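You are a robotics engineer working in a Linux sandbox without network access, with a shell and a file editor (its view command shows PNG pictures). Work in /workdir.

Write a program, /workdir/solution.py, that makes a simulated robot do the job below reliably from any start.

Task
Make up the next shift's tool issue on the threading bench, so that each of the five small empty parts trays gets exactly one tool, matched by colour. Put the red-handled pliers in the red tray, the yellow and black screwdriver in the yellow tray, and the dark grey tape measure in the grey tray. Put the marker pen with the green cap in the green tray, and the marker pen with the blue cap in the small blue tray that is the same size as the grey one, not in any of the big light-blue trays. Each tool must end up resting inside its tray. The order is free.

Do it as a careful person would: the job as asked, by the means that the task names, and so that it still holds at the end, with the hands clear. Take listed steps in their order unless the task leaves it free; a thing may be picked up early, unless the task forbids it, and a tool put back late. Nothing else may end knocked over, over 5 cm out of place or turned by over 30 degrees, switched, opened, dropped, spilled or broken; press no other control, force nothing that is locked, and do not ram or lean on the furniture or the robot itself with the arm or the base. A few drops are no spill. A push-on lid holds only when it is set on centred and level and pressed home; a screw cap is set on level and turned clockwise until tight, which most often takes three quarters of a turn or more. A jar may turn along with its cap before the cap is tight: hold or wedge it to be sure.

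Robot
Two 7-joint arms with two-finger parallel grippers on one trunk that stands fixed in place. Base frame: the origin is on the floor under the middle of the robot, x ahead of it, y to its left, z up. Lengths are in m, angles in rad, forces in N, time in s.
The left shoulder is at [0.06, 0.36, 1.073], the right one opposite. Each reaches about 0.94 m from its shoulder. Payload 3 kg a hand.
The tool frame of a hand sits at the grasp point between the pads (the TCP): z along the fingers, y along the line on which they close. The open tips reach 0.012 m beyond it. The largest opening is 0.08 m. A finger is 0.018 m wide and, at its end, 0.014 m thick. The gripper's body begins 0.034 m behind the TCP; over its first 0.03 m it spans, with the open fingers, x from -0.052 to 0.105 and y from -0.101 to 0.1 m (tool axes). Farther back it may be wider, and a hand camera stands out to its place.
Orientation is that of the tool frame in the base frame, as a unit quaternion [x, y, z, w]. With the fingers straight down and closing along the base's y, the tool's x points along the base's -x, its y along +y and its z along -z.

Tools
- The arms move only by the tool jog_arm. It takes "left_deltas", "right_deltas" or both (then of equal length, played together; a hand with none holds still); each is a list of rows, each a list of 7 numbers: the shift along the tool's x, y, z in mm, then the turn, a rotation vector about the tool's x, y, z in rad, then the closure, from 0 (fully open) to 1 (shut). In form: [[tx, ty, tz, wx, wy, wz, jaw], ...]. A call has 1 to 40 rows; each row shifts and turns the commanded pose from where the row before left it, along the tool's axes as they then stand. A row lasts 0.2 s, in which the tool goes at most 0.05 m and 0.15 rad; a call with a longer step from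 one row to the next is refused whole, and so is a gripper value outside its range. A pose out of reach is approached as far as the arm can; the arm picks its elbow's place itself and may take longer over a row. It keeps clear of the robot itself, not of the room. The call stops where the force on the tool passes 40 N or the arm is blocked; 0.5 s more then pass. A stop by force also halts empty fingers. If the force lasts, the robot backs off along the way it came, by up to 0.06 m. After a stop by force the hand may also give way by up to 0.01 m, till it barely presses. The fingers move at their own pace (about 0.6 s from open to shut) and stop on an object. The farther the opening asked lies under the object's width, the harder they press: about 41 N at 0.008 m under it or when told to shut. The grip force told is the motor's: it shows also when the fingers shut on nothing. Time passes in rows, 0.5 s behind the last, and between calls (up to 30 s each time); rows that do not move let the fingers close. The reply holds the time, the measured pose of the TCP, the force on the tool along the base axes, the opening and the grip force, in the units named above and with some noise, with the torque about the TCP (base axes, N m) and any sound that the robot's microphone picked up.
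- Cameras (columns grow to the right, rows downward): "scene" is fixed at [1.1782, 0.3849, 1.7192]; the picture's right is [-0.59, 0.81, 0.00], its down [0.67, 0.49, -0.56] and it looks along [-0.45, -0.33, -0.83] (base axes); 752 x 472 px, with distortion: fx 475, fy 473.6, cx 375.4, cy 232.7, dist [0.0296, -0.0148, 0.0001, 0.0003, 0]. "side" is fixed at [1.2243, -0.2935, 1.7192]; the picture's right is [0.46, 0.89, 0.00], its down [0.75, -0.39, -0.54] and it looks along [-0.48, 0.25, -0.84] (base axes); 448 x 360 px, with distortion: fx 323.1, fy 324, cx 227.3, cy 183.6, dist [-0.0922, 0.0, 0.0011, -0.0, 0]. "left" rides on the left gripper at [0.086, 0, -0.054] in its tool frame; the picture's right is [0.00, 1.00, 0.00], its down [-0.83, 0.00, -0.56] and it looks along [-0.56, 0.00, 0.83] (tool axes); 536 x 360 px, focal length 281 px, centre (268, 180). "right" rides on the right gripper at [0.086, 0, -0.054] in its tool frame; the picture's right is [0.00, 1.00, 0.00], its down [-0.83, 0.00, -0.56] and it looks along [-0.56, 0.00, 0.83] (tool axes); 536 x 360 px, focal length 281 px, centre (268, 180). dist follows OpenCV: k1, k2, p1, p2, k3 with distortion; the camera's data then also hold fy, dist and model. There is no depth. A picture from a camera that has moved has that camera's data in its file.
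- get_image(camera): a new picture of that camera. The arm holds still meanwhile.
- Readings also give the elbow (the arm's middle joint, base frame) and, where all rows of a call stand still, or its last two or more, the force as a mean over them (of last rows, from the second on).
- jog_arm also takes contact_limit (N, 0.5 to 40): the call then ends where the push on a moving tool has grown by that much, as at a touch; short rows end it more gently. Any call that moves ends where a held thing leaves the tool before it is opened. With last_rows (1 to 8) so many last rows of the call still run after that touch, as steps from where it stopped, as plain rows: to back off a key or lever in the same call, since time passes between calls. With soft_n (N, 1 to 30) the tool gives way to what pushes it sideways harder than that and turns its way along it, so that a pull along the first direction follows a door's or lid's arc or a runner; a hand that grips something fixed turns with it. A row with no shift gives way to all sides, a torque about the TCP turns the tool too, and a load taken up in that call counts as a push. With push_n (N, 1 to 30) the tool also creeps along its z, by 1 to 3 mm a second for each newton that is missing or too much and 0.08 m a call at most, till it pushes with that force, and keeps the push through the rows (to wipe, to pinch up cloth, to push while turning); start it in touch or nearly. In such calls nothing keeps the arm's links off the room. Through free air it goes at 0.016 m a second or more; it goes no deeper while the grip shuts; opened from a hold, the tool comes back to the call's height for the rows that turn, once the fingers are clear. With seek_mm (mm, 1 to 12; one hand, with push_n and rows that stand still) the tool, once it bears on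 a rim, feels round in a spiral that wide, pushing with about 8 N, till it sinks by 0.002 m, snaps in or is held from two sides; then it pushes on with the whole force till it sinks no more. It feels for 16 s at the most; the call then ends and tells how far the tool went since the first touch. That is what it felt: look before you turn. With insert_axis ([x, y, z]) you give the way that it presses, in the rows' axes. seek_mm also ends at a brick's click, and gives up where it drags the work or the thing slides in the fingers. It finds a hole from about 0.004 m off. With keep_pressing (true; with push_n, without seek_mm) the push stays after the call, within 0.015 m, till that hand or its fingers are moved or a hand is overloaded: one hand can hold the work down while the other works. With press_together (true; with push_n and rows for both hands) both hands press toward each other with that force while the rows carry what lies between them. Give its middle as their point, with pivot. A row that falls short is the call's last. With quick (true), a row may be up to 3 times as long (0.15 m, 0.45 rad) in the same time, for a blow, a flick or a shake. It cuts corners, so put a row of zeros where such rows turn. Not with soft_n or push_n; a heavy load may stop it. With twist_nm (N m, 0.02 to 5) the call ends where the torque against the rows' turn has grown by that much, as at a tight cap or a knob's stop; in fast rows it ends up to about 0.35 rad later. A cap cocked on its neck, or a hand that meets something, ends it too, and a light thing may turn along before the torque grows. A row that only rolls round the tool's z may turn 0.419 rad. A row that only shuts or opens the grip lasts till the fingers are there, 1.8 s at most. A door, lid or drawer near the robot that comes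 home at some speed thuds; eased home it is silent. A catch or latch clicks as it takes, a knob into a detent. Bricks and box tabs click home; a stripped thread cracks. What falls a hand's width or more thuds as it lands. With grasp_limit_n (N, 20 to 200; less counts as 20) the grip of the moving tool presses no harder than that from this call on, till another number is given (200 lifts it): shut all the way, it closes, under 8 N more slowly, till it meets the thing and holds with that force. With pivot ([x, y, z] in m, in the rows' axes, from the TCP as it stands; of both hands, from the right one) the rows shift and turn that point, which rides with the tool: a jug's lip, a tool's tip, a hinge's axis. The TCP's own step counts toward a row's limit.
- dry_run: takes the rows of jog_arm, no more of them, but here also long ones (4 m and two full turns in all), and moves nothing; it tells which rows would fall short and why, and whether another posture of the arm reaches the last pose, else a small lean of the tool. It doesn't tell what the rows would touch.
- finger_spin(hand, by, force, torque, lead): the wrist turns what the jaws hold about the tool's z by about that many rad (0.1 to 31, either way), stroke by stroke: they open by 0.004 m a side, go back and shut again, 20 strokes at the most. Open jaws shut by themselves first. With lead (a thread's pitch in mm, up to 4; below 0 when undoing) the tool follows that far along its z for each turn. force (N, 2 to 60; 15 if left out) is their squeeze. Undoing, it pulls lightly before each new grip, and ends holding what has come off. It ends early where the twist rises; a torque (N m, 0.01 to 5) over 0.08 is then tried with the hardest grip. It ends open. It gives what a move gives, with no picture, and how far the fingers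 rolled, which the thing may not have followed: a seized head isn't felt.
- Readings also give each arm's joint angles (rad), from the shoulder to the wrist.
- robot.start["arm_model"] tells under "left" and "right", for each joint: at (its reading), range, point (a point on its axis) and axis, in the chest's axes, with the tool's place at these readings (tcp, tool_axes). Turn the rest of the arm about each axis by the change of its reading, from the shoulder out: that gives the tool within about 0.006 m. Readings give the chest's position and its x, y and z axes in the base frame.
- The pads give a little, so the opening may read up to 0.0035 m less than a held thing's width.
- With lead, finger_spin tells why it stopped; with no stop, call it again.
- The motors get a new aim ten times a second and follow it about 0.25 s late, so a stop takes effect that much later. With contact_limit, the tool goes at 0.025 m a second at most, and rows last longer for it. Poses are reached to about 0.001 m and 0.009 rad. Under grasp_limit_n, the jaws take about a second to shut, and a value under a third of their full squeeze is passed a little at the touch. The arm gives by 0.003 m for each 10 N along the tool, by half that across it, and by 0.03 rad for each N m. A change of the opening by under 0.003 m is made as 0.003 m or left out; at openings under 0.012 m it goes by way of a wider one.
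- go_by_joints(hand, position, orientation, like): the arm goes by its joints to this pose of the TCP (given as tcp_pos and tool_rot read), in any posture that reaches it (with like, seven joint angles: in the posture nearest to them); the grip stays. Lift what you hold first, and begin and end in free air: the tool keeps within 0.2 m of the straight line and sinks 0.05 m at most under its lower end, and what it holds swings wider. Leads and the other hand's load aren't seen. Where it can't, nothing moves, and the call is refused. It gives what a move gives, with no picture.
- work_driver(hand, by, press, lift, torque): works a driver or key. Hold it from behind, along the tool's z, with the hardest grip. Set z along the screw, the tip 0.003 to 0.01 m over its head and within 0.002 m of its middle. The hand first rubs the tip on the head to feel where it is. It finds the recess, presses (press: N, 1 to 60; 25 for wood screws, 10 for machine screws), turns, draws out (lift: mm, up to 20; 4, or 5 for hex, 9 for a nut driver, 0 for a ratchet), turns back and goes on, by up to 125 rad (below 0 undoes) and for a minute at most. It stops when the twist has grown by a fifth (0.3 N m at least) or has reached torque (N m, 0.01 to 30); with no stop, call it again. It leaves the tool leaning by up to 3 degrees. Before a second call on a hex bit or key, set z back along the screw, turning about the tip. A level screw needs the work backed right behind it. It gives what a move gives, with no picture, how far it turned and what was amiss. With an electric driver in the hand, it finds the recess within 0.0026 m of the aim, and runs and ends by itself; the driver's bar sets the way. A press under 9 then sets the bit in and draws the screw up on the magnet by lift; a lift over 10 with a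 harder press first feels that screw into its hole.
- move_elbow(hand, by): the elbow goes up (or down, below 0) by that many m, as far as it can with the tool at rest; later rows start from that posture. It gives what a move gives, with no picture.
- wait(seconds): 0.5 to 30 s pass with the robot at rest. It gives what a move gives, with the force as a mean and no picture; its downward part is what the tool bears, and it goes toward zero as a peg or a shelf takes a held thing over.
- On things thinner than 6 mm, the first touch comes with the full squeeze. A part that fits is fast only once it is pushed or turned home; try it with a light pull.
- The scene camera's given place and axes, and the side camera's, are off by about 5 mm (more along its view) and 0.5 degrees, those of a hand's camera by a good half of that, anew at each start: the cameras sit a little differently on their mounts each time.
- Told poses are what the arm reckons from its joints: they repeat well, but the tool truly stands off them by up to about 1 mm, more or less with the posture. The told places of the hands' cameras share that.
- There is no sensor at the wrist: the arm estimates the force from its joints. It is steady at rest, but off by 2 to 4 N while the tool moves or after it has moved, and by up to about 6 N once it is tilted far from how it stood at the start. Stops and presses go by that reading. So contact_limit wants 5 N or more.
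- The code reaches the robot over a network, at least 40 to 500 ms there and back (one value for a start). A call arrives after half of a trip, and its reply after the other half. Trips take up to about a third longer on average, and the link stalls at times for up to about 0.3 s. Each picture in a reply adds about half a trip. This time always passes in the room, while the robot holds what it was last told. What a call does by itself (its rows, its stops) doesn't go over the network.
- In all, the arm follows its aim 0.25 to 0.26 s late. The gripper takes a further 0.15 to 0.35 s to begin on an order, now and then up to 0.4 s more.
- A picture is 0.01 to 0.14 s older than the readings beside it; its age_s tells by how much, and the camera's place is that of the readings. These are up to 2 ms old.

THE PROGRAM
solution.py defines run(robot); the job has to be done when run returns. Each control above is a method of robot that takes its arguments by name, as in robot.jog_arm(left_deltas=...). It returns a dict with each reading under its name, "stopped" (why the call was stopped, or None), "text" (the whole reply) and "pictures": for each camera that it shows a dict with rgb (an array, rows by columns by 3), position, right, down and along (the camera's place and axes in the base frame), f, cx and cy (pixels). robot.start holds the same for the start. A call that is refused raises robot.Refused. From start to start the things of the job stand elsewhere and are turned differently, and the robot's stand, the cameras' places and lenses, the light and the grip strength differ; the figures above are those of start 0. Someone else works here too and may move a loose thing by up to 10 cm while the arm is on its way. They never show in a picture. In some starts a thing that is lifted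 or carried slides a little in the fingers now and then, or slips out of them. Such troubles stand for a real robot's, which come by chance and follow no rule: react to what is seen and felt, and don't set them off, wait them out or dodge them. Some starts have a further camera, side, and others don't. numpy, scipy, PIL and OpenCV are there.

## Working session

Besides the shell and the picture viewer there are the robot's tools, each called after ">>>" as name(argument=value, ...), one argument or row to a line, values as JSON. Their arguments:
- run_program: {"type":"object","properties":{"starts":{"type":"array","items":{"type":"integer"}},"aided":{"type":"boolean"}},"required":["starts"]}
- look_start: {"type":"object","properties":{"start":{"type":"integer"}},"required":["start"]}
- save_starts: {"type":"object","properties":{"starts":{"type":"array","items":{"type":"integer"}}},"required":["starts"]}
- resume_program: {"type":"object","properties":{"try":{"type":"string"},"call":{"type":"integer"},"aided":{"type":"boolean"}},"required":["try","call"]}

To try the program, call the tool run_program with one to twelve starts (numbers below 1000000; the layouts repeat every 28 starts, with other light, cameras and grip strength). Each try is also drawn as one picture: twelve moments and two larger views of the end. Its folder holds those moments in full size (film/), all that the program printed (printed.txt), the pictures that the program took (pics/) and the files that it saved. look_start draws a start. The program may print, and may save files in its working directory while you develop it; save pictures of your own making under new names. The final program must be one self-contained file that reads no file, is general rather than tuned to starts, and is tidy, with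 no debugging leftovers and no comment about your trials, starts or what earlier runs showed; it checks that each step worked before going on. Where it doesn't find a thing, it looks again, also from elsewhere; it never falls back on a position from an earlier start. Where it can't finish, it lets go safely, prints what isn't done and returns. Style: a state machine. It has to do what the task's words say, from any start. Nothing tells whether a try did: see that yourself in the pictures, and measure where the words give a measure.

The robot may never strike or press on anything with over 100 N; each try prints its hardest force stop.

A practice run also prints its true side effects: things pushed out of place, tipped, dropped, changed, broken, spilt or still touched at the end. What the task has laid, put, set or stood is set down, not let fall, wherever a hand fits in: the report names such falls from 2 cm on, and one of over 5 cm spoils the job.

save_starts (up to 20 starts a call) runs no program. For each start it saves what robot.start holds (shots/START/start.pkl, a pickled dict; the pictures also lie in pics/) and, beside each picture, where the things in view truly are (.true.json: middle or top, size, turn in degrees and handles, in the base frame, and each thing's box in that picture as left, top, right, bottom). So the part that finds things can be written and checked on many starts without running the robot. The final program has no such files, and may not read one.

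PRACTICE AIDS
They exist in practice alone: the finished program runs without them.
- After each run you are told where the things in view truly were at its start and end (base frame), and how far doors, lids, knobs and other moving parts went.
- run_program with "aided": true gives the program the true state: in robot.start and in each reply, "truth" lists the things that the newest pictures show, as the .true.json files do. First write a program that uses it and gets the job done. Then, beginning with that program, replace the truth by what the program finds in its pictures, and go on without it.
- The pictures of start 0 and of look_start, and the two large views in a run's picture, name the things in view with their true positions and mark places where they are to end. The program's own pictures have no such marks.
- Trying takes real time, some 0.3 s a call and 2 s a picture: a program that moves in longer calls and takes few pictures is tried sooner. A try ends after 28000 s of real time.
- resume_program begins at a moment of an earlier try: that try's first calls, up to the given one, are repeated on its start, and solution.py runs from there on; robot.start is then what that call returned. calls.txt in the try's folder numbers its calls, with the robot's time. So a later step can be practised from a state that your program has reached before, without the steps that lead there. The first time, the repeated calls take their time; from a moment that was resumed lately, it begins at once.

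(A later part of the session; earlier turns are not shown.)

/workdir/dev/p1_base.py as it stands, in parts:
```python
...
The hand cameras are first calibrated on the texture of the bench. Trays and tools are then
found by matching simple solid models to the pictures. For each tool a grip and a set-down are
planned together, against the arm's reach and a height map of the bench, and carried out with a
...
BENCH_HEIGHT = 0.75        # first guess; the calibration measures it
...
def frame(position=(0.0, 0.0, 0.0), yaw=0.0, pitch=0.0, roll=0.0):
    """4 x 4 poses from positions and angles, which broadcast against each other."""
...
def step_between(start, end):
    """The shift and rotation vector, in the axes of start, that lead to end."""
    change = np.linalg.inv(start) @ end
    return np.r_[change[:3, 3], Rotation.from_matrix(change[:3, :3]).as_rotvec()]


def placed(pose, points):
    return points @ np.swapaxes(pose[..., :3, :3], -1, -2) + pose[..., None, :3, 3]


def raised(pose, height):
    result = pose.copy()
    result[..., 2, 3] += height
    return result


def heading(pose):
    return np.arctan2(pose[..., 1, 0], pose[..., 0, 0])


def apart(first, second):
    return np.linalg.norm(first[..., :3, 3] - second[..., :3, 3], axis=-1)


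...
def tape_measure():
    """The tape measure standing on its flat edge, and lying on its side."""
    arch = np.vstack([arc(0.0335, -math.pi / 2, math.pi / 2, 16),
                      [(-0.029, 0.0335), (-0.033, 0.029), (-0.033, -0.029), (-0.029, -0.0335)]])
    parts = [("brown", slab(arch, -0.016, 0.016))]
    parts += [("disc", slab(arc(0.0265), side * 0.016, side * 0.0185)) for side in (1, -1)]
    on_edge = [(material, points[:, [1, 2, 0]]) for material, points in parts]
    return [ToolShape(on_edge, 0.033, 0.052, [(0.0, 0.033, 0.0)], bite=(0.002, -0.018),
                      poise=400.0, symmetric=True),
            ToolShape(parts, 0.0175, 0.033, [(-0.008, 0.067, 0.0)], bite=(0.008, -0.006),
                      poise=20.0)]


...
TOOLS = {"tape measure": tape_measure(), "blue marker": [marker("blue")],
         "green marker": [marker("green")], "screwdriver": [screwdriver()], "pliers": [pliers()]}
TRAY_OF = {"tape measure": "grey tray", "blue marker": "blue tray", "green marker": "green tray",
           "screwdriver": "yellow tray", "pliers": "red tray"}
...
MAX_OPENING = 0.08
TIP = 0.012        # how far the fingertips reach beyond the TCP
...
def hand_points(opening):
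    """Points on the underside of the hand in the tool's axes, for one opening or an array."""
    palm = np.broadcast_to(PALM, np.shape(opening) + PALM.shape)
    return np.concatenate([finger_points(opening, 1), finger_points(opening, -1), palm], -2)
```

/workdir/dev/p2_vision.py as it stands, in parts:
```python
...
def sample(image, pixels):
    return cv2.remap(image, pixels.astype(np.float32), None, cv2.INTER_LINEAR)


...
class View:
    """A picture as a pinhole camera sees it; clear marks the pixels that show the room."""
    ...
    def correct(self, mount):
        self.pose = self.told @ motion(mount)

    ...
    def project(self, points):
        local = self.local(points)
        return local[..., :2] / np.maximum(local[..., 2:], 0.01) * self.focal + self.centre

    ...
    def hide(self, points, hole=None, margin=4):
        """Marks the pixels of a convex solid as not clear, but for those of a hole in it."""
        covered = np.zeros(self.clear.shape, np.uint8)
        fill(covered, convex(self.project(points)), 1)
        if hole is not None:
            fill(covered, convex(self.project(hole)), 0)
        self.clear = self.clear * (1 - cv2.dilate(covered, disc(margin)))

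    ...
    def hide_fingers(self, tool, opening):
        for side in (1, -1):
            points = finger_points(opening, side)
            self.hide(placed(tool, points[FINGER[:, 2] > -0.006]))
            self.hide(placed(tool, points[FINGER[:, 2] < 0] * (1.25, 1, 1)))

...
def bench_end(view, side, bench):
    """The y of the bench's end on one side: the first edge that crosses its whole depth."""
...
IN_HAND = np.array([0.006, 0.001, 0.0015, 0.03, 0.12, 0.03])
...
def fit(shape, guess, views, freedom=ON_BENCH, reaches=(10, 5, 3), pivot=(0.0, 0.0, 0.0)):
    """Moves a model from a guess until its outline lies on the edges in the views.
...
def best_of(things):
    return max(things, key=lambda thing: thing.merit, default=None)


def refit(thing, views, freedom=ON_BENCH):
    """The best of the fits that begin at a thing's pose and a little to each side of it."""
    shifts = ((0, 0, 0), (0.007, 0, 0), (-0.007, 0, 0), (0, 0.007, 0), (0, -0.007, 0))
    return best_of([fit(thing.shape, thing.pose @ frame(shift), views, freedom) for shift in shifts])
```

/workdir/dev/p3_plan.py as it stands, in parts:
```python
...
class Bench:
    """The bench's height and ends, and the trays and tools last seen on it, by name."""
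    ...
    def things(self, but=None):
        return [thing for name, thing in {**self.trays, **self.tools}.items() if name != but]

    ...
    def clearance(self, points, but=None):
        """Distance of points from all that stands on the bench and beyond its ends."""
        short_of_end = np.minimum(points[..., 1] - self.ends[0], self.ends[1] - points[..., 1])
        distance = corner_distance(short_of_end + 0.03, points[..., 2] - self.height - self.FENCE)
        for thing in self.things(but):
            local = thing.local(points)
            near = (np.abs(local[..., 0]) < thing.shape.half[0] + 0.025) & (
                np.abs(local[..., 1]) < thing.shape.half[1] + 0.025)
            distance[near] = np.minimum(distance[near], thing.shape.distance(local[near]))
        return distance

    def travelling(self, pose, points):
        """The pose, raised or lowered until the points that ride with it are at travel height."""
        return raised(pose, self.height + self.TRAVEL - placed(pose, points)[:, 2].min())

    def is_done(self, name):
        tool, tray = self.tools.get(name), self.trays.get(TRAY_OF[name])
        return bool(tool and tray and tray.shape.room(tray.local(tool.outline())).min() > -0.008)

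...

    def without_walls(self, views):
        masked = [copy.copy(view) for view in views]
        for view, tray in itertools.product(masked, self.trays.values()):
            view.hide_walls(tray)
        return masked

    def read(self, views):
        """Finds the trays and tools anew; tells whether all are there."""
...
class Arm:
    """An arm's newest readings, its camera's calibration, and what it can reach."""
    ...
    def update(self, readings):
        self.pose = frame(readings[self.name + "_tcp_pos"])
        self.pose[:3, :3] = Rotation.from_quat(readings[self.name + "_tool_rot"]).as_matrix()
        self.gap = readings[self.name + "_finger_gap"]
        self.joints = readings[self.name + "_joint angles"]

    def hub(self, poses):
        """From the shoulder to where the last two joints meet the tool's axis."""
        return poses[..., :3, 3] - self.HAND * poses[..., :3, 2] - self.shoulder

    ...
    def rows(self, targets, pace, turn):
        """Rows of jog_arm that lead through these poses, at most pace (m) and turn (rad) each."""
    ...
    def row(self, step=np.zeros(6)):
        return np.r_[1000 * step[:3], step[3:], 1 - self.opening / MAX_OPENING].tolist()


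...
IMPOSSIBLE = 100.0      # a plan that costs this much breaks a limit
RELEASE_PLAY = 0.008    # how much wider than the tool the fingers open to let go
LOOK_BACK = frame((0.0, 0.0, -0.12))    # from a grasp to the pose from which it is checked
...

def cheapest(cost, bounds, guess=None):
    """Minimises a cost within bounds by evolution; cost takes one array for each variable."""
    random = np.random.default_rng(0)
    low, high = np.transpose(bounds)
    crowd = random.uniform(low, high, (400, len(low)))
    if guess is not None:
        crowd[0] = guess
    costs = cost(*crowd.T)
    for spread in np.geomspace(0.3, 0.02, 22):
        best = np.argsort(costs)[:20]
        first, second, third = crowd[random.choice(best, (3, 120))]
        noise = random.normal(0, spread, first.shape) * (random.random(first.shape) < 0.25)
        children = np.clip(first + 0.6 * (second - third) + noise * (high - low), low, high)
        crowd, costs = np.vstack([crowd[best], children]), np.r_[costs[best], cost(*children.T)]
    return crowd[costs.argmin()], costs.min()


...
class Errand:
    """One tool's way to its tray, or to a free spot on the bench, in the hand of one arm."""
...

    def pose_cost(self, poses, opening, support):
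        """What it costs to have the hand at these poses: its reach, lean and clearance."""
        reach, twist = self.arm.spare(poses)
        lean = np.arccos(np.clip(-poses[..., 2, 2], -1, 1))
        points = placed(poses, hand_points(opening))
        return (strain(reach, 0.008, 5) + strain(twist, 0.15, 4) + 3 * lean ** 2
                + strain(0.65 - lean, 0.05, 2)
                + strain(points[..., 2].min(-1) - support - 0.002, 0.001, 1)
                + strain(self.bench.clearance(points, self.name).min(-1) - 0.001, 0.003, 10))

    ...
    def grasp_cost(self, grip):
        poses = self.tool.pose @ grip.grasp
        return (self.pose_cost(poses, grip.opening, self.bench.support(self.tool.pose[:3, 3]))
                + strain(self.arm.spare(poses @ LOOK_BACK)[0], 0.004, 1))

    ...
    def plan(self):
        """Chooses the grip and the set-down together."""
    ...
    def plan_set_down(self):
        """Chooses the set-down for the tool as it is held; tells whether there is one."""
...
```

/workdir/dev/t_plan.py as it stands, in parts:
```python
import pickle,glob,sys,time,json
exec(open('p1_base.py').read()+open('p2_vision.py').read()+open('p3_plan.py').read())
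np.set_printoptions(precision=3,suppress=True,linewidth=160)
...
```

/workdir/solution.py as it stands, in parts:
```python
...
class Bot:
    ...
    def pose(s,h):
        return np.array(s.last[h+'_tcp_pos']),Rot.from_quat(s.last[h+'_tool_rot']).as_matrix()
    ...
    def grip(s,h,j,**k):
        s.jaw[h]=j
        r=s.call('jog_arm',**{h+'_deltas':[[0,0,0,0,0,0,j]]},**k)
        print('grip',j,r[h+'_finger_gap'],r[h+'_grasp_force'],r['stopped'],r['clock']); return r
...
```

View /workdir/v/a.png

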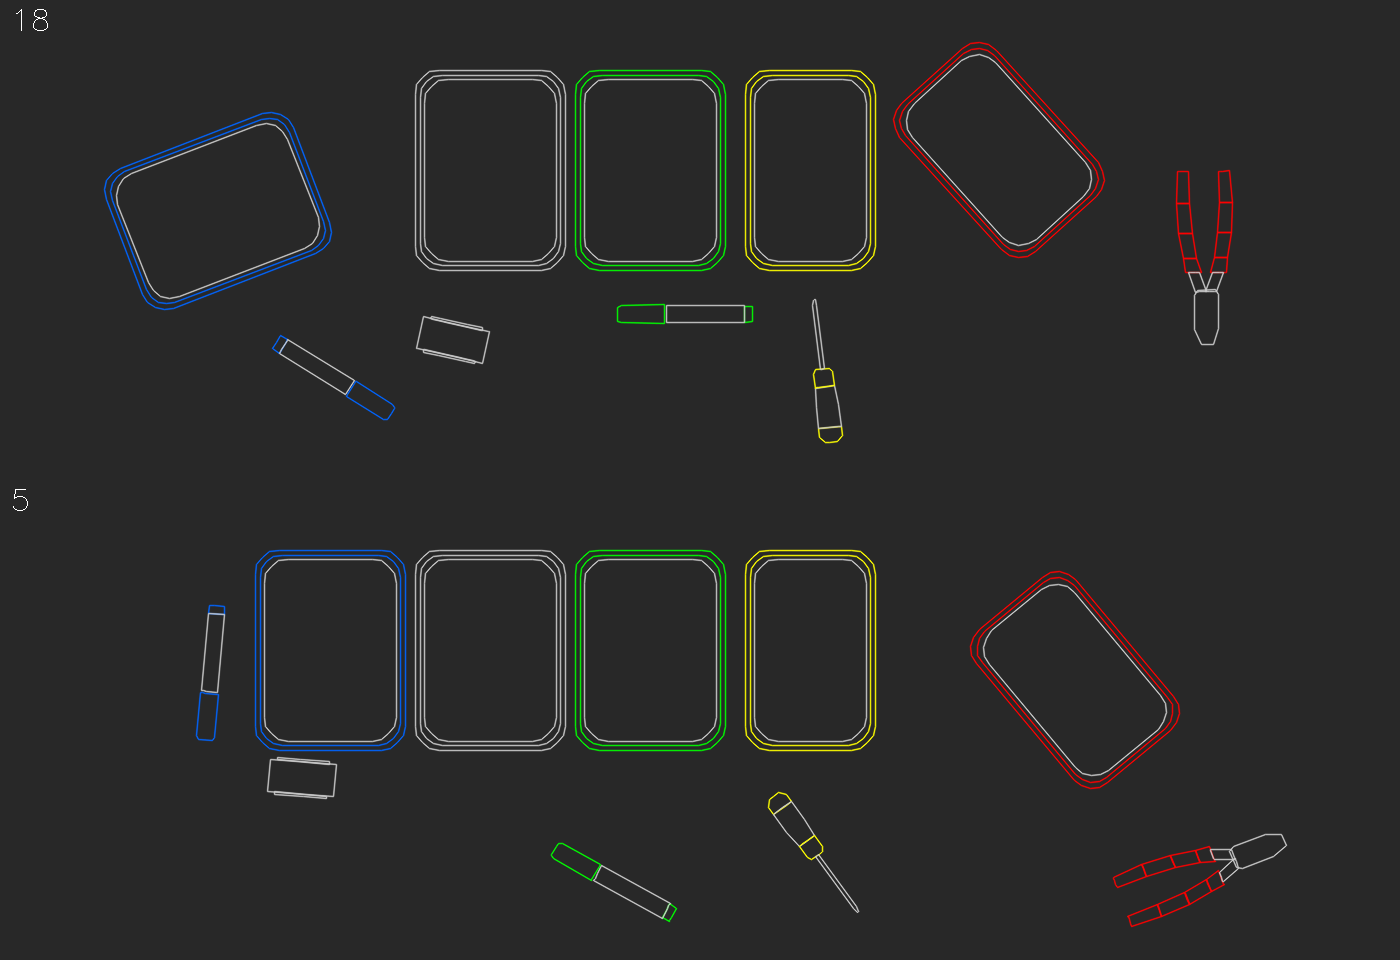

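```bash
cd /workdir/dev; sed -i 's/bite=(0.002, -0.018)/bite=(0.002, -0.022)/' p1_base.py; sed -i 's/short_of_end + 0.03/short_of_end + 0.04/' p3_plan.py
cat > p4_job.py <<'E'


# ---------------------------------------------------------------- the robot

class Rig:
    """The robot's controls, in terms of arms, poses and views."""
    TOUCH = 6.0      # N

    def __init__(self, robot, bench):
        self.robot, self.bench = robot, bench
        self.arms = [Arm("left", 1, robot.start), Arm("right", -1, robot.start)]

    def jog(self, rows, **options):
        """Plays each arm's rows; tells whether they all ran."""
        count = max(len(own) for own in rows.values())
        for first in range(0, count, 40):
            deltas = {arm.name + "_deltas": (own + [arm.row()] * count)[:count][first:first + 40]
                      for arm, own in rows.items()}
            try:
                readings = self.robot.jog_arm(**deltas, **options)
            except self.robot.Refused:
                return False
            for arm in self.arms:
                arm.update(readings)
            if readings["stopped"]:
                return False
        return True

    def move(self, paths, pace=0.04, turn=0.13):
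        """Takes arms through free air along lists of poses; tells whether they got there."""
        if not self.jog({arm: arm.rows(path, pace, turn) for arm, path in paths.items()}):
            return False
        rest = {arm: arm.rows(path[-1:], pace, turn) for arm, path in paths.items()
                if apart(arm.pose, path[-1]) > 0.004}
        return (not rest or self.jog(rest)) and all(
            apart(arm.pose, path[-1]) < 0.006 for arm, path in paths.items())

    def feel_down(self, arm, target):
        """Lowers a hand slowly onto a pose, or until it touches; gives the height left to go."""
        for stage in (raised(target, 0.03), target):
            if not self.jog({arm: arm.rows([stage], 0.003, 0.02)}, contact_limit=self.TOUCH):
                break
        return arm.pose[2, 3] - target[2, 3]

    def set_opening(self, arm, opening):
        arm.opening = min(opening, MAX_OPENING)
        self.jog({arm: [arm.row()]})

    def view(self, arm, picture=None):
        """What a hand's camera sees, in a new picture unless one is given."""
        picture = picture or self.robot.get_image(camera=arm.name)["pictures"][arm.name]
        view = View(picture, self.bench.height, arm.gains)
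        view.correct(arm.mount)
        view.hide_fingers(arm.pose, arm.gap)
        return view

    def room_views(self):
        """What the fixed cameras see."""
        return [View(self.robot.get_image(camera=name)["pictures"][name], self.bench.height)
                for name in ("scene", "side") if name in self.robot.start["pictures"]]

    def tour(self, stations):
        """Takes both hands to each of these stations; gives each arm's views from there."""
        views = {arm: [] for arm in self.arms}
        for station in stations:
            self.move({arm: [arm.station(*station)] for arm in self.arms})
            for arm in self.arms:
                views[arm].append(self.view(arm))
        return views


# ---------------------------------------------------------------- the job

# Stations are (x, y outward, z, yaw, lean); a later tour is made only if the one before fails.
CALIBRATION_TOURS = [
    [(0.62, 0.30, 0.95, 0.0, 0.0), (0.68, 0.36, 0.95, 1.6, 0.0), (0.67, 0.30, 0.93, math.pi, 0.6),
     (0.66, 0.34, 1.11, math.pi, 0.7)],
    [(0.66, 0.40, 0.95, 2.6, 0.4), (0.70, 0.24, 0.97, 1.2, 0.0), (0.58, 0.38, 0.98, 0.0, 0.0)]]
SURVEY_TOURS = [
    [(0.66, 0.16, 1.11, math.pi, 0.7), (0.66, 0.42, 1.11, math.pi, 0.7)],
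    [(0.72, 0.14, 1.03, math.pi, 0.6), (0.60, 0.28, 1.03, math.pi, 0.6),
     (0.72, 0.50, 1.03, 2.8, 0.6), (0.66, 0.42, 1.11, 2.6, 0.6)]]


class State(Enum):
    CALIBRATE = auto()
    SURVEY = auto()
    CHOOSE = auto()
    APPROACH = auto()
    GRASP = auto()
    CARRY = auto()
    ALIGN = auto()
    FIND_TRAY = auto()
    DIVERT = auto()
    LOWER = auto()
    RELEASE = auto()
    FINISH = auto()
    DONE = auto()


class Job:
    """The state machine: each state is a method that acts, checks and names the next state."""
    ERRANDS_PER_TOOL = 6
    LOOKS_PER_ERRAND = 6
    GOOD_PLAN = 9.0

    def __init__(self, robot):
        self.bench = Bench()
        self.rig = Rig(robot, self.bench)
        self.errand = None
        self.errands_begun = Counter()
        self.looks = 0

    def run(self):
        state = State.CALIBRATE
        while state is not State.DONE:
            state = getattr(self, state.name.lower())()

    # -- looking at the whole bench

    def calibrate(self):
        """Measures the hand cameras' mounts and the bench's height and ends."""
        rig, pictures = self.rig, self.rig.robot.start["pictures"]
        views = {arm: [rig.view(arm, pictures[arm.name])] for arm in rig.arms}
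        heights = {}
        for stations in CALIBRATION_TOURS:
            for arm, new_views in rig.tour(stations).items():
                views[arm] += new_views
                result = calibrate(views[arm], arm.side)
                if result:
                    arm.mount, heights[arm] = result
            if len(heights) == len(rig.arms):
                break
        self.bench.height = np.mean(list(heights.values()) or BENCH_HEIGHT)
        for arm in rig.arms:
            overview = views[arm][len(CALIBRATION_TOURS[0])]
            overview.correct(arm.mount)
            arm.gains = overview.gains
        self.bench.ends = sorted(bench_end(views[arm][len(CALIBRATION_TOURS[0])], arm.side,
                                           self.bench.height) for arm in rig.arms)
        return State.SURVEY

    def survey(self):
        """Finds all trays and tools, from more stations if one is missing."""
        views = []
        for stations in SURVEY_TOURS:
            views += itertools.chain(*self.rig.tour(stations).values())
            if self.bench.read(views):
                break
        return State.CHOOSE

    def choose(self):
        """Picks the next errand: to a tray if one can be planned, else to a handier spot."""
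        bench = self.bench
        names = [name for name in TOOLS
                 if name in bench.tools and TRAY_OF[name] in bench.trays and not bench.is_done(name)
                 and self.errands_begun[name] < self.ERRANDS_PER_TOOL]
        for to_tray in (True, False):
            errands = []
            for name in sorted(names, key=self.errands_begun.__getitem__):
                tray = bench.trays[TRAY_OF[name]]
                errands += [Errand(bench, name, arm, None if to_tray else tray.pose[1, 3] / 3).plan()
                            for arm in self.rig.arms if arm.may_reach(bench.tools[name])]
                if any(errand.cost < self.GOOD_PLAN for errand in errands):
                    break
            self.errand = min(errands, key=lambda errand: errand.cost, default=None)
            if self.errand and self.errand.cost < IMPOSSIBLE:
                self.errands_begun[self.errand.name] += 1
                self.looks = 0
                return State.APPROACH
        return State.FINISH

    # -- picking a tool up

    def approach(self):
        """Looks at the tool from close by, and carries the grip along with what that shows."""
        errand, arm, bench = self.errand, self.errand.arm, self.bench
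        arm.opening = errand.grip.opening
        lookout = errand.tool.pose @ errand.grip.grasp @ LOOK_BACK
        self.looks += 1
        if self.looks > self.LOOKS_PER_ERRAND or not self.rig.move({arm: [lookout]}):
            return self.withdraw()
        view = self.rig.view(arm)
        if not bench.review_trays(view):
            return self.withdraw()
        tool = refit(errand.tool, bench.without_walls([view]))
        if not tool.credible:
            return self.withdraw()
        errand.tool = bench.tools[errand.name] = tool
        if errand.grasp_cost(errand.grip) < IMPOSSIBLE:
            return State.GRASP
        self.errand = Errand(bench, errand.name, arm, errand.spot).plan()
        return State.APPROACH if self.errand.cost < IMPOSSIBLE else self.withdraw()

    def grasp(self):
        """Feels down to the tool, closes the fingers and checks their gap."""
        errand, arm = self.errand, self.errand.arm
        target = errand.tool.pose @ errand.grip.grasp
        above = self.bench.travelling(target, hand_points(arm.opening))
        if not self.rig.move({arm: [above]}) or self.rig.feel_down(arm, target) > 0.003:
            return self.withdraw()
        self.rig.set_opening(arm, 0.0)
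        if not errand.is_held():
            self.rig.set_opening(arm, errand.grip.opening)
            return self.withdraw()
        errand.grip.hold[2, 3] += arm.pose[2, 3] - target[2, 3]
        self.looks = 0
        return State.CARRY

    # -- setting it down

    def carry(self):
        """Takes the tool up and over to where it is to be set down."""
        errand, arm = self.errand, self.errand.arm
        path = [self.bench.travelling(pose, errand.load()) for pose in (arm.pose, errand.set_down)]
        arrived = self.rig.move({arm: path}, pace=0.02, turn=0.1)
        if not errand.is_held():
            return State.RELEASE
        self.looks += 1
        if self.looks > self.LOOKS_PER_ERRAND:
            return State.DIVERT
        return State.ALIGN if arrived else State.CARRY

    def align(self):
        """Measures the tool in the fingers and the tray below, and plans the set-down anew."""
        errand, arm, bench = self.errand, self.errand.arm, self.bench
        view = self.rig.view(arm)
        errand.measure_hold(view)
        errand.hide_tool(view)
        if errand.spot is None:
            tray = refit(bench.trays[TRAY_OF[errand.name]], [view])
            if not tray.credible:
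                return State.FIND_TRAY
            bench.trays[TRAY_OF[errand.name]] = tray
        if not errand.plan_set_down():
            return State.DIVERT
        shift = np.linalg.norm((errand.set_down - arm.pose)[:2, 3])
        return State.LOWER if shift < 0.04 else State.CARRY

    def find_tray(self):
        """Searches for a tray that is no longer under the hand."""
        errand, bench = self.errand, self.bench
        views = [self.rig.view(arm) for arm in self.rig.arms] + self.rig.room_views()
        for view in views:
            errand.hide_tool(view)
        name = TRAY_OF[errand.name]
        tray = best_of(filter(None, (bench.find_tray(name, [view]) for view in views)))
        if not tray:
            return State.DIVERT
        bench.trays[name] = tray
        return State.CARRY if errand.plan_set_down() else State.DIVERT

    def divert(self):
        """Gives up the planned place for a free spot on the bench, or for the place right below."""
        errand, arm = self.errand, self.errand.arm
        if errand.spot is None:
            errand.spot, self.looks = arm.pose[1, 3], 0
            if errand.plan_set_down():
                return State.CARRY
        self.rig.feel_down(arm, raised(arm.pose, self.bench.height + TIP - arm.pose[2, 3]))
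        return State.RELEASE

    def lower(self):
        """Feels down until the tool is at or close over the surface."""
        errand, arm = self.errand, self.errand.arm
        above = self.bench.travelling(errand.set_down, errand.load())
        there = (self.rig.move({arm: [above]}, pace=0.02, turn=0.1)
                 and self.rig.feel_down(arm, errand.set_down) < 0.008)
        return State.RELEASE if there or not errand.is_held() else State.CARRY

    def release(self):
        arm = self.errand.arm
        self.rig.set_opening(arm, max(arm.gap, self.errand.grip.width) + RELEASE_PLAY)
        return self.withdraw()

    def withdraw(self):
        """Lifts the empty hand straight out of the way."""
        arm = self.errand.arm
        clear = self.bench.travelling(arm.pose, hand_points(arm.opening))
        if clear[2, 3] > arm.pose[2, 3]:
            self.rig.move({arm: [clear]}, pace=0.015)
        arm.opening = MAX_OPENING
        return State.SURVEY

    def finish(self):
        """The hands are empty and high over the bench; says how the last survey found things."""
        undone = [name for name in TOOLS if not self.bench.is_done(name)]
        for name in undone:
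            print(f"Not done: the {name} was not seen resting in the {TRAY_OF[name]}.")
        if not undone:
            print("Done: each tool rests in its tray.")
        return State.DONE


def run(robot):
    Job(robot).run()
E
python - <<'E'
s=open('p3_plan.py').read()
s=s.replace('''    def without_walls(self, views):''','''    def review_trays(self, view):
        """Corrects the trays that are well in a view; tells whether these are all still there."""
        for name, tray in self.trays.items():
            rim = placed(tray.pose, tray.shape.mouth)
            if sample(view.clear, view.project(rim)[None]).mean() > 0.45:
                tray = refit(tray, [view])
                if not tray.credible:
                    return False
                self.trays[name] = tray
        return True

    def without_walls(self, views):''')
s=s.replace('''    def hub(self, poses):''','''    def may_reach(self, thing):
        return np.linalg.norm(thing.pose[:2, 3] - self.shoulder[:2]) < 0.96

    def hub(self, poses):''')
s=s.replace('''    def pose_cost(self''','''    def is_held(self):
        return 0.4 * self.grip.width < self.arm.gap < self.grip.width + 0.008

    def load(self):
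        """Points of the hand and of the tool in it, in the hand's axes."""
        return np.vstack([hand_points(self.grip.width),
                          placed(np.linalg.inv(self.grip.hold), self.tool.shape.points)])

    def held_pose(self):
        return self.arm.pose @ np.linalg.inv(self.grip.hold)

    def hide_tool(self, view):
        for _, points in self.tool.shape.parts:
            view.hide(placed(self.held_pose(), points))

    def measure_hold(self, view):
        """Corrects the hold by how the tool is seen to lie in the fingers."""
        pivot = self.grip.hold[:3, 3]
        guesses = [self.held_pose() @ frame(pivot + (slide, 0, 0), pitch=droop) @ frame(-pivot)
                   for slide, droop in ((0, 0), (0.01, 0), (-0.01, 0), (0, 0.15), (0, -0.15))]
        tool = best_of([fit(self.tool.shape, guess, [view], IN_HAND, (16, 8, 4, 3), pivot)
                        for guess in guesses])
        if tool.credible:
            self.grip.hold = np.linalg.inv(tool.pose) @ self.arm.pose

    def pose_cost(self''',1)
s=s.replace('''def cheapest(cost, bounds, guess=None):''','def cheapest(cost, bounds):').replace('''    if guess is not None:
        crowd[0] = guess
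''','')
open('p3_plan.py','w').write(s)
E
cat > hook.py <<'E'


# ===== development hook (not part of the final program) =====
import pickle as _pk, traceback as _tb, time as _time
class _Spy:
    def __init__(s, r): s.r=r; s.Refused=r.Refused; s.start=r.start; s.log=[]; s.truth={}; s.last=r.start; s.note('start',{},r.start)
    def note(s,n,k,r):
        q=dict(r); q['pictures']={c:{a:b for a,b in p.items() if a!='rgb'} for c,p in r.get('pictures',{}).items()}; s.log.append((n,k,q))
        if 'clock' in r: s.last=r
        if r.get('stopped') and 'as much as was asked' not in r['stopped']: _say('STOP',len(s.log)-1,r['stopped'][:110])
    def __getattr__(s,n):
        def f(**k):
            try: r=getattr(s.r,n)(**k)
            except s.Refused as e: _say('REFUSED',n,e); s.log.append((n,k,None)); raise
            s.note(n,k,r); return r
        return f
_L=[]
def _say(*a): _L.append(' '.join(map(str,a)))
def _p(t): return f"{t.pose[0,3]:.3f},{t.pose[1,3]:.3f},{math.degrees(heading(t.pose)):.0f} {t.colour:.2f}/{t.edges:.2f}"
def _lean(p): return math.degrees(math.acos(min(1,-p[2,2])))
def _step(job,spy,state):
    e=job.errand; old=(e.grip.hold.copy(),e.tool,dict(job.bench.trays)) if e and e.grip else None
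    new=getattr(job,state.name.lower())(); e=job.errand; b=job.bench; s=''
    if state is State.CALIBRATE: s=f"z{b.height:.4f} ends {b.ends[0]:.3f} {b.ends[1]:.3f}"
    if state is State.SURVEY: s=' | '.join(f"{n[:2]}{'*' if n in TOOLS and b.is_done(n) else ''} {_p(t)}" for n,t in {**b.trays,**b.tools}.items())+' q '+' '.join(f'{a.joints[2]:.2f}' for a in job.rig.arms)
    if state is State.CHOOSE and new is State.APPROACH:
        s=f"{e.name} {e.arm.name} cost {e.cost:.1f} spot {e.spot} at {e.grip.hold[0,3]:.3f} lean {_lean(e.tool.pose@e.grip.grasp):.0f}/{_lean(e.set_down):.0f} open {e.grip.opening:.3f}"
    if state is State.APPROACH: s=f"{_p(e.tool)} d {np.round(step_between(old[1].pose,e.tool.pose)[[0,1,5]]*(1000,1000,57),1)}"
    if state is State.GRASP: s=f"gap {e.arm.gap:.4f} F {spy.last[e.arm.name+'_grasp_force']} off {np.round(1000*((e.arm.pose-e.tool.pose@e.grip.grasp)[:3,3]),1)}"
    if state is State.CARRY: s=f"gap {e.arm.gap:.4f}"
    if state is State.ALIGN:
        t=b.trays[TRAY_OF[e.name]]; P=e.set_down@np.linalg.inv(e.grip.hold)
        s=f"hold {np.round(step_between(np.linalg.inv(old[0]),np.linalg.inv(e.grip.hold))*(1000,1000,1000,57,57,57),1)} tray {_p(t)} d {np.round(1000*(t.pose-old[2][TRAY_OF[e.name]].pose)[:2,3],1)} fall {1000*(P[2,3]-b.height-.004-e.tool.shape.rest):.0f}"
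    if state is State.LOWER: s=f"off {np.round(1000*((e.arm.pose-e.set_down)[:3,3]),1)} {'touch' if spy.last['stopped'] else ''}"
    _say(f"[{len(spy.log)-1} {spy.last['clock']:.0f}s] {state.name}>{new.name} {s}")
    return new
def run(robot):
    spy=_Spy(robot); job=Job(spy); state=State.CALIBRATE; seq=[]; t0=_time.time()
    try:
        while state is not State.DONE:
            seq.append(state.name[:2].lower() if state.name not in('SURVEY','CHOOSE') else {'SURVEY':'|','CHOOSE':''}[state.name]); state=_step(job,spy,state)
            if state is State.APPROACH and seq[-1]=='': seq.append(job.errand.name[:2].upper())
    except Exception:
        _say(_tb.format_exc()); print(_tb.format_exc()[-600:])
    print(' '.join(filter(None,seq)).replace('ap gr ca al lo re','ok'),f"{spy.last['clock']:.0f}s real {_time.time()-t0:.0f}s")
    open('trace.txt','w').write('\n'.join(_L)+'\n'); _pk.dump(spy.log,open('log.pkl','wb'))
E
cat > build.sh <<'E'
cd /workdir/dev; cat p1_base.py p2_vision.py p3_plan.py p4_job.py > final.py
if [ "$1" = final ]; then cp final.py ../solution.py; else cat final.py hook.py > ../solution.py; fi
python -c "import ast;ast.parse(open('../solution.py').read())" && wc -l final.py
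E
sh build.sh
```

```text
1249 final.py
```

>>> run_program(
  starts=[0,3],
  aided=true,
)

```text
start 0: the program ran to its end; ended at 341 s after 154 calls; force stops 0; side effects: line pliers was dropped, not set down; pliers was let fall 5 cm into its place; picture: runs/009_start0/film.png
truly, at the start (base frame, m): pliers middle [0.763, -0.432, 0.758], turned 15.0 degrees; parts tray middle [0.88, -0.31, 0.77], turned 0.0 degrees; cross screwdriver middle [0.67, -0.215, 0.761], turned -24.0 degrees; parts tray middle [0.88, -0.16, 0.77], turned 0.0 degrees; marker pen middle [0.664, 0.032, 0.759], turned -74.0 degrees; parts tray middle [0.824, -0.007, 0.775], turned 177.0 degrees; tape measure middle [0.702, 0.204, 0.783], turned -29.0 degrees; parts tray middle [0.88, 0.16, 0.775], turned 0.0 degrees; marker pen middle [0.668, 0.429, 0.759], turned -96.0 degrees; parts tray middle [0.862, 0.403, 0.775], turned 174.0 degrees
truly, at the end (base frame, m): pliers middle [0.81, -0.417, 0.758], turned 15.0 degrees; parts tray middle [0.88, -0.31, 0.77], turned 0.0 degrees; cross screwdriver middle [0.886, -0.177, 0.765], turned -12.0 degrees; parts tray middle [0.88, -0.16, 0.77], turned 0.0 degrees; marker pen middle [0.814, -0.024, 0.763], turned -4.0 degrees; parts tray middle [0.824, -0.007, 0.775], turned 177.0 degrees; tape measure middle [0.702, 0.204, 0.783], turned -29.0 degrees; parts tray middle [0.88, 0.16, 0.775], turned 0.0 degrees; marker pen middle [0.865, 0.408, 0.763], turned 22.0 degrees; parts tray middle [0.862, 0.403, 0.775], turned 174.0 degrees
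Not done: the tape measure was not seen resting in the grey tray.
Not done: the pliers was not seen resting in the red tray.
ca | TA ap | BL ap | GR ok | SC ok | TA ap | BL ap | TA ap | BL ok | TA ap | TA ap | TA ap | PL ap gr ca re | fi 341s real 603s

start 3: the program ran to its end; ended at 515 s after 236 calls; force stops 0; side effects: none; picture: runs/009_start3/film.png
truly, at the start (base frame, m): pliers middle [0.806, -0.445, 0.758], turned -153.0 degrees; parts tray middle [0.88, -0.31, 0.77], turned 0.0 degrees; cross screwdriver middle [0.756, 0.039, 0.761], turned -90.0 degrees; parts tray middle [0.88, -0.16, 0.77], turned 0.0 degrees; marker pen middle [0.71, 0.115, 0.759], turned 81.0 degrees; parts tray middle [0.88, 0.0, 0.775], turned 0.0 degrees; tape measure middle [0.633, 0.222, 0.783], turned 118.0 degrees; parts tray middle [0.88, 0.16, 0.775], turned 0.0 degrees; marker pen middle [0.718, 0.278, 0.759], turned -104.0 degrees; parts tray middle [0.932, 0.359, 0.775], turned 77.0 degrees
truly, at the end (base frame, m): pliers middle [0.886, -0.302, 0.762], turned -179.0 degrees; parts tray middle [0.885, -0.31, 0.77], turned 1.0 degrees; cross screwdriver middle [0.756, 0.039, 0.761], turned -90.0 degrees; parts tray middle [0.88, -0.16, 0.77], turned 0.0 degrees; marker pen middle [0.874, 0.013, 0.763], turned -6.0 degrees; parts tray middle [0.88, 0.0, 0.775], turned 0.0 degrees; tape measure middle [0.848, 0.165, 0.787], turned 178.0 degrees; parts tray middle [0.88, 0.16, 0.775], turned 0.0 degrees; marker pen middle [0.938, 0.342, 0.763], turned 48.0 degrees; parts tray middle [0.932, 0.359, 0.775], turned 77.0 degrees
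Not done: the screwdriver was not seen resting in the yellow tray.
ca | TA ap | BL ok | PL ap gr ca al lo ca al lo ca al lo ca al lo ca al lo ca al lo ca di ca al lo ca al lo ca al lo ca al lo ca al lo ca al lo ca di re | TA ap | PL ap gr ca al lo ca al lo re | TA ap | TA ok | GR ok | SC ap | SC ap | SC ap | SC ap | SC ap | SC ap | fi 514s real 1000s
```

```bash
cd /workdir; cut -c1-330 runs/009_start0/trace.txt | awk '!/SURVEY>/ || n++<2'; echo; cut -c1-200 runs/009_start3/trace.txt | awk '!/SURVEY>/ || n++<1' | head -50
```

```text
[12 12s] CALIBRATE>SURVEY z0.7490 ends -0.622 0.630
[18 18s] SURVEY>CHOOSE re 0.881,-0.310,0 0.75/1.00 | ye 0.881,-0.159,0 0.91/0.98 | gr 0.824,-0.006,177 0.86/0.97 | gr 0.881,0.161,0 0.72/0.99 | bl 0.863,0.403,174 0.82/1.00 | bl 0.670,0.430,-97 0.89/1.00 | gr 0.665,0.033,-75 0.86/1.00 | pl 0.763,-0.425,16 0.66/1.00 | sc 0.668,-0.215,-24 0.62/0.98 | ta 0.702,0.206,148 0.56/0.97 q
[18 18s] CHOOSE>APPROACH tape measure left cost 0.4 spot None at 0.002 lean 11/11 open 0.073
[20 29s] APPROACH>SURVEY 0.702,0.206,148 0.56/0.97 d [ 0. -0.  0.]
[26 37s] SURVEY>CHOOSE re 0.881,-0.310,0 0.75/1.00 | ye 0.881,-0.159,0 0.91/0.98 | gr 0.824,-0.006,177 0.86/0.96 | gr 0.880,0.161,0 0.71/0.99 | bl 0.863,0.404,174 0.83/1.00 | bl 0.670,0.430,-97 0.90/1.00 | gr 0.665,0.034,-75 0.85/1.00 | pl 0.763,-0.425,16 0.66/1.00 | sc 0.668,-0.215,-24 0.62/0.98 | ta 0.701,0.206,148 0.55/0.96 q
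[26 37s] CHOOSE>APPROACH blue marker left cost 4.3 spot None at -0.044 lean 21/14 open 0.042
[28 46s] APPROACH>SURVEY 0.670,0.430,-97 0.90/1.00 d [-0.  0.  0.]
[34 53s] CHOOSE>APPROACH green marker right cost 3.3 spot None at -0.042 lean 11/8 open 0.044
[36 62s] APPROACH>GRASP 0.665,0.033,-74 0.89/1.00 d [ 1.  -0.5  0.8]
[40 73s] GRASP>CARRY gap 0.0157 F 40.8 off [-0.1 -0.2  0.4]
[41 78s] CARRY>ALIGN gap 0.0157
[42 78s] ALIGN>LOWER hold [-0.8 -1.1  3.9 -0.5 -2.6 -0.3] tray 0.823,-0.007,177 0.91/1.00 d [-1.4 -1.1] fall 6
[45 86s] LOWER>RELEASE off [-0.3 -0.   1. ] 
[47 90s] RELEASE>SURVEY 
[53 96s] CHOOSE>APPROACH screwdriver right cost 1.6 spot None at -0.040 lean 12/11 open 0.049
[55 105s] APPROACH>GRASP 0.668,-0.215,-24 0.67/0.98 d [-0.4  0.1 -0.7]
[59 116s] GRASP>CARRY gap 0.0222 F 41.0 off [-0.7  0.5 -0.4]
[60 120s] CARRY>ALIGN gap 0.0219
[61 120s] ALIGN>LOWER hold [ 0.1 -1.3 -6.1 -0.5  7.9 -0.2] tray 0.880,-0.160,0 0.93/1.00 d [-0.9 -1.1] fall 6
[64 129s] LOWER>RELEASE off [ 0.3 -0.2  0. ] 
[66 132s] RELEASE>SURVEY 
[72 137s] CHOOSE>APPROACH tape measure left cost 0.4 spot None at 0.002 lean 12/12 open 0.073
[74 148s] APPROACH>SURVEY 0.702,0.206,148 0.56/0.97 d [-0.  0. -0.]
[80 157s] CHOOSE>APPROACH blue marker left cost 4.2 spot None at -0.044 lean 21/15 open 0.042
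[82 166s] APPROACH>SURVEY 0.670,0.431,-97 0.88/1.00 d [ 0. -0. -0.]
[88 174s] CHOOSE>APPROACH tape measure left cost 0.4 spot None at 0.002 lean 12/12 open 0.073
[90 185s] APPROACH>SURVEY 0.702,0.206,148 0.55/0.97 d [ 0.  0. -0.]
[96 193s] CHOOSE>APPROACH blue marker left cost 4.7 spot None at -0.044 lean 20/14 open 0.040
[98 207s] APPROACH>GRASP 0.670,0.430,-96 0.90/1.00 d [-0.3  0.   0.3]
[102 217s] GRASP>CARRY gap 0.0157 F 40.8 off [0.3 0.4 0.2]
[104 229s] CARRY>ALIGN gap 0.0157
[105 229s] ALIGN>LOWER hold [ 2.6 -0.1  2.7  0.  -2.4 -0.6] tray 0.863,0.404,174 0.93/1.00 d [-0.3  0.1] fall 6
[108 238s] LOWER>RELEASE off [0.4 0.3 1.4] 
[110 241s] RELEASE>SURVEY 
[116 246s] CHOOSE>APPROACH tape measure left cost 0.4 spot None at 0.002 lean 12/12 open 0.072
[118 258s] APPROACH>SURVEY 0.701,0.206,148 0.56/0.97 d [0. 0. 0.]
[124 266s] CHOOSE>APPROACH tape measure left cost 0.4 spot None at 0.002 lean 11/12 open 0.071
[126 279s] APPROACH>SURVEY 0.702,0.206,148 0.55/0.96 d [0. 0. 0.]
[132 287s] CHOOSE>APPROACH tape measure left cost 0.4 spot None at 0.002 lean 11/12 open 0.073
[134 299s] APPROACH>SURVEY 0.702,0.206,148 0.55/0.96 d [ 0.  0. -0.]
[140 307s] CHOOSE>APPROACH pliers right cost 10.0 spot None at 0.037 lean 25/28 open 0.036
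[142 318s] APPROACH>GRASP 0.764,-0.424,16 0.67/0.97 d [ 1.3  1.1 -0.2]
[146 329s] GRASP>CARRY gap 0.0264 F 41.5 off [-0.3  0.4  0.9]
STOP 147 stopped in row 8 (right hand): the held thing left the tool; the commanded pose is now the measured one
[147 331s] CARRY>RELEASE gap 0.0000
[148 332s] RELEASE>SURVEY 
[154 341s] CHOOSE>FINISH 
[154 341s] FINISH>DONE 

[12 12s] CALIBRATE>SURVEY z0.7509 ends -0.622 0.630
[18 17s] SURVEY>CHOOSE re 0.883,-0.310,0 0.67/1.00 | ye 0.882,-0.158,0 0.87/0.97 | gr 0.881,0.002,0 0.79/0.95 | gr 0.881,0.161,0 0.76/0.99 | bl 0.932,0.361,78 0.77/0.98 | gr 0.710,0.116,80 0.89/1.00 |
[18 17s] CHOOSE>APPROACH tape measure left cost 0.4 spot None at 0.002 lean 11/11 open 0.072
[20 28s] APPROACH>SURVEY 0.633,0.222,117 0.63/0.99 d [0. 0. 0.]
[26 35s] CHOOSE>APPROACH blue marker left cost 7.5 spot None at -0.046 lean 28/19 open 0.045
[28 48s] APPROACH>GRASP 0.720,0.279,-104 0.90/1.00 d [ 0.   0.3 -0.1]
[32 59s] GRASP>CARRY gap 0.0158 F 32.9 off [-0.5  0.3 -0.3]
[34 68s] CARRY>ALIGN gap 0.0158
[35 68s] ALIGN>LOWER hold [ 1.3 -0.1  2.   0.1 -2.5 -0.4] tray 0.932,0.360,77 0.85/1.00 d [ 0.1 -0.5] fall 12
[38 78s] LOWER>RELEASE off [ 0.7 -0.1 -0.6] 
[40 81s] RELEASE>SURVEY 
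[46 87s] CHOOSE>APPROACH pliers right cost 3.6 spot None at 0.044 lean 8/7 open 0.048
[48 99s] APPROACH>GRASP 0.808,-0.453,-153 0.67/0.99 d [ 1.9 -1.6  0.1]
[52 110s] GRASP>CARRY gap 0.0260 F 33.0 off [ 0.2  0.1 -0. ]
[53 114s] CARRY>ALIGN gap 0.0239
[54 114s] ALIGN>LOWER hold [ 0.  0.  0. -0. -0.  0.] tray 0.880,-0.311,0 0.89/1.00 d [-0.2 -0.7] fall 2
[56 120s] LOWER>CARRY off [-0.6  0.6 44.3] touch
[57 121s] CARRY>ALIGN gap 0.0239
[58 121s] ALIGN>LOWER hold [ 0.  0.  0. -0. -0.  0.] tray 0.880,-0.310,0 0.89/1.00 d [0.1 0.2] fall 2
[60 127s] LOWER>CARRY off [ 0.6  0.  43.3] touch
[61 128s] CARRY>ALIGN gap 0.0239
[62 128s] ALIGN>LOWER hold [ 0.  0.  0. -0. -0.  0.] tray 0.880,-0.311,0 0.89/1.00 d [-0.2 -0. ] fall 3
[64 133s] LOWER>CARRY off [-1.   0.1 43.4] touch
[65 134s] CARRY>ALIGN gap 0.0239
[66 134s] ALIGN>LOWER hold [ 0.  0.  0. -0. -0.  0.] tray 0.880,-0.310,0 0.89/1.00 d [0.3 0.1] fall 3
[68 140s] LOWER>CARRY off [-1.  -0.2 44. ] touch
[69 141s] CARRY>ALIGN gap 0.0239
[70 141s] ALIGN>LOWER hold [ 0.  0.  0. -0. -0.  0.] tray 0.880,-0.311,0 0.90/1.00 d [-0.3 -0.1] fall 3
[72 146s] LOWER>CARRY off [ 0.4  0.6 42.6] touch
[73 148s] CARRY>ALIGN gap 0.0238
[74 148s] ALIGN>LOWER hold [ 0.  0.  0. -0. -0.  0.] tray 0.880,-0.310,0 0.90/1.00 d [-0.1  0.1] fall 3
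[76 153s] LOWER>CARRY off [ 0.8 -0.6 40.5] touch
[77 154s] CARRY>DIVERT gap 0.0238
[77 154s] DIVERT>CARRY 
[78 158s] CARRY>ALIGN gap 0.0238
[79 158s] ALIGN>LOWER hold [ 0.  0.  0. -0. -0.  0.] tray 0.880,-0.310,0 0.90/1.00 d [0. 0.] fall -3
[81 163s] LOWER>CARRY off [ 0.3  0.3 42.4] touch
[82 165s] CARRY>ALIGN gap 0.0238
[83 165s] ALIGN>LOWER hold [ 0.  0.  0. -0. -0.  0.] tray 0.880,-0.310,0 0.90/1.00 d [0. 0.] fall -3
[85 170s] LOWER>CARRY off [-0.2  0.5 43.1] touch
[86 172s] CARRY>ALIGN gap 0.0238
[87 172s] ALIGN>LOWER hold [ 0.  0.  0. -0. -0.  0.] tray 0.880,-0.310,0 0.90/1.00 d [0. 0.] fall -3
[89 177s] LOWER>CARRY off [ 0.6  0.2 42.4] touch
[90 179s] CARRY>ALIGN gap 0.0238
[91 179s] ALIGN>LOWER hold [ 0.  0.  0. -0. -0.  0.] tray 0.880,-0.310,0 0.90/1.00 d [0. 0.] fall -3
[93 184s] LOWER>CARRY off [-0.7 -0.3 42.8] touch
[94 186s] CARRY>ALIGN gap 0.0238
[95 186s] ALIGN>LOWER hold [ 0.  0.  0. -0. -0.  0.] tray 0.880,-0.310,0 0.90/1.00 d [0. 0.] fall -3
[97 192s] LOWER>CARRY off [-1.1 -0.4 42.8] touch
[98 193s] CARRY>ALIGN gap 0.0238
```

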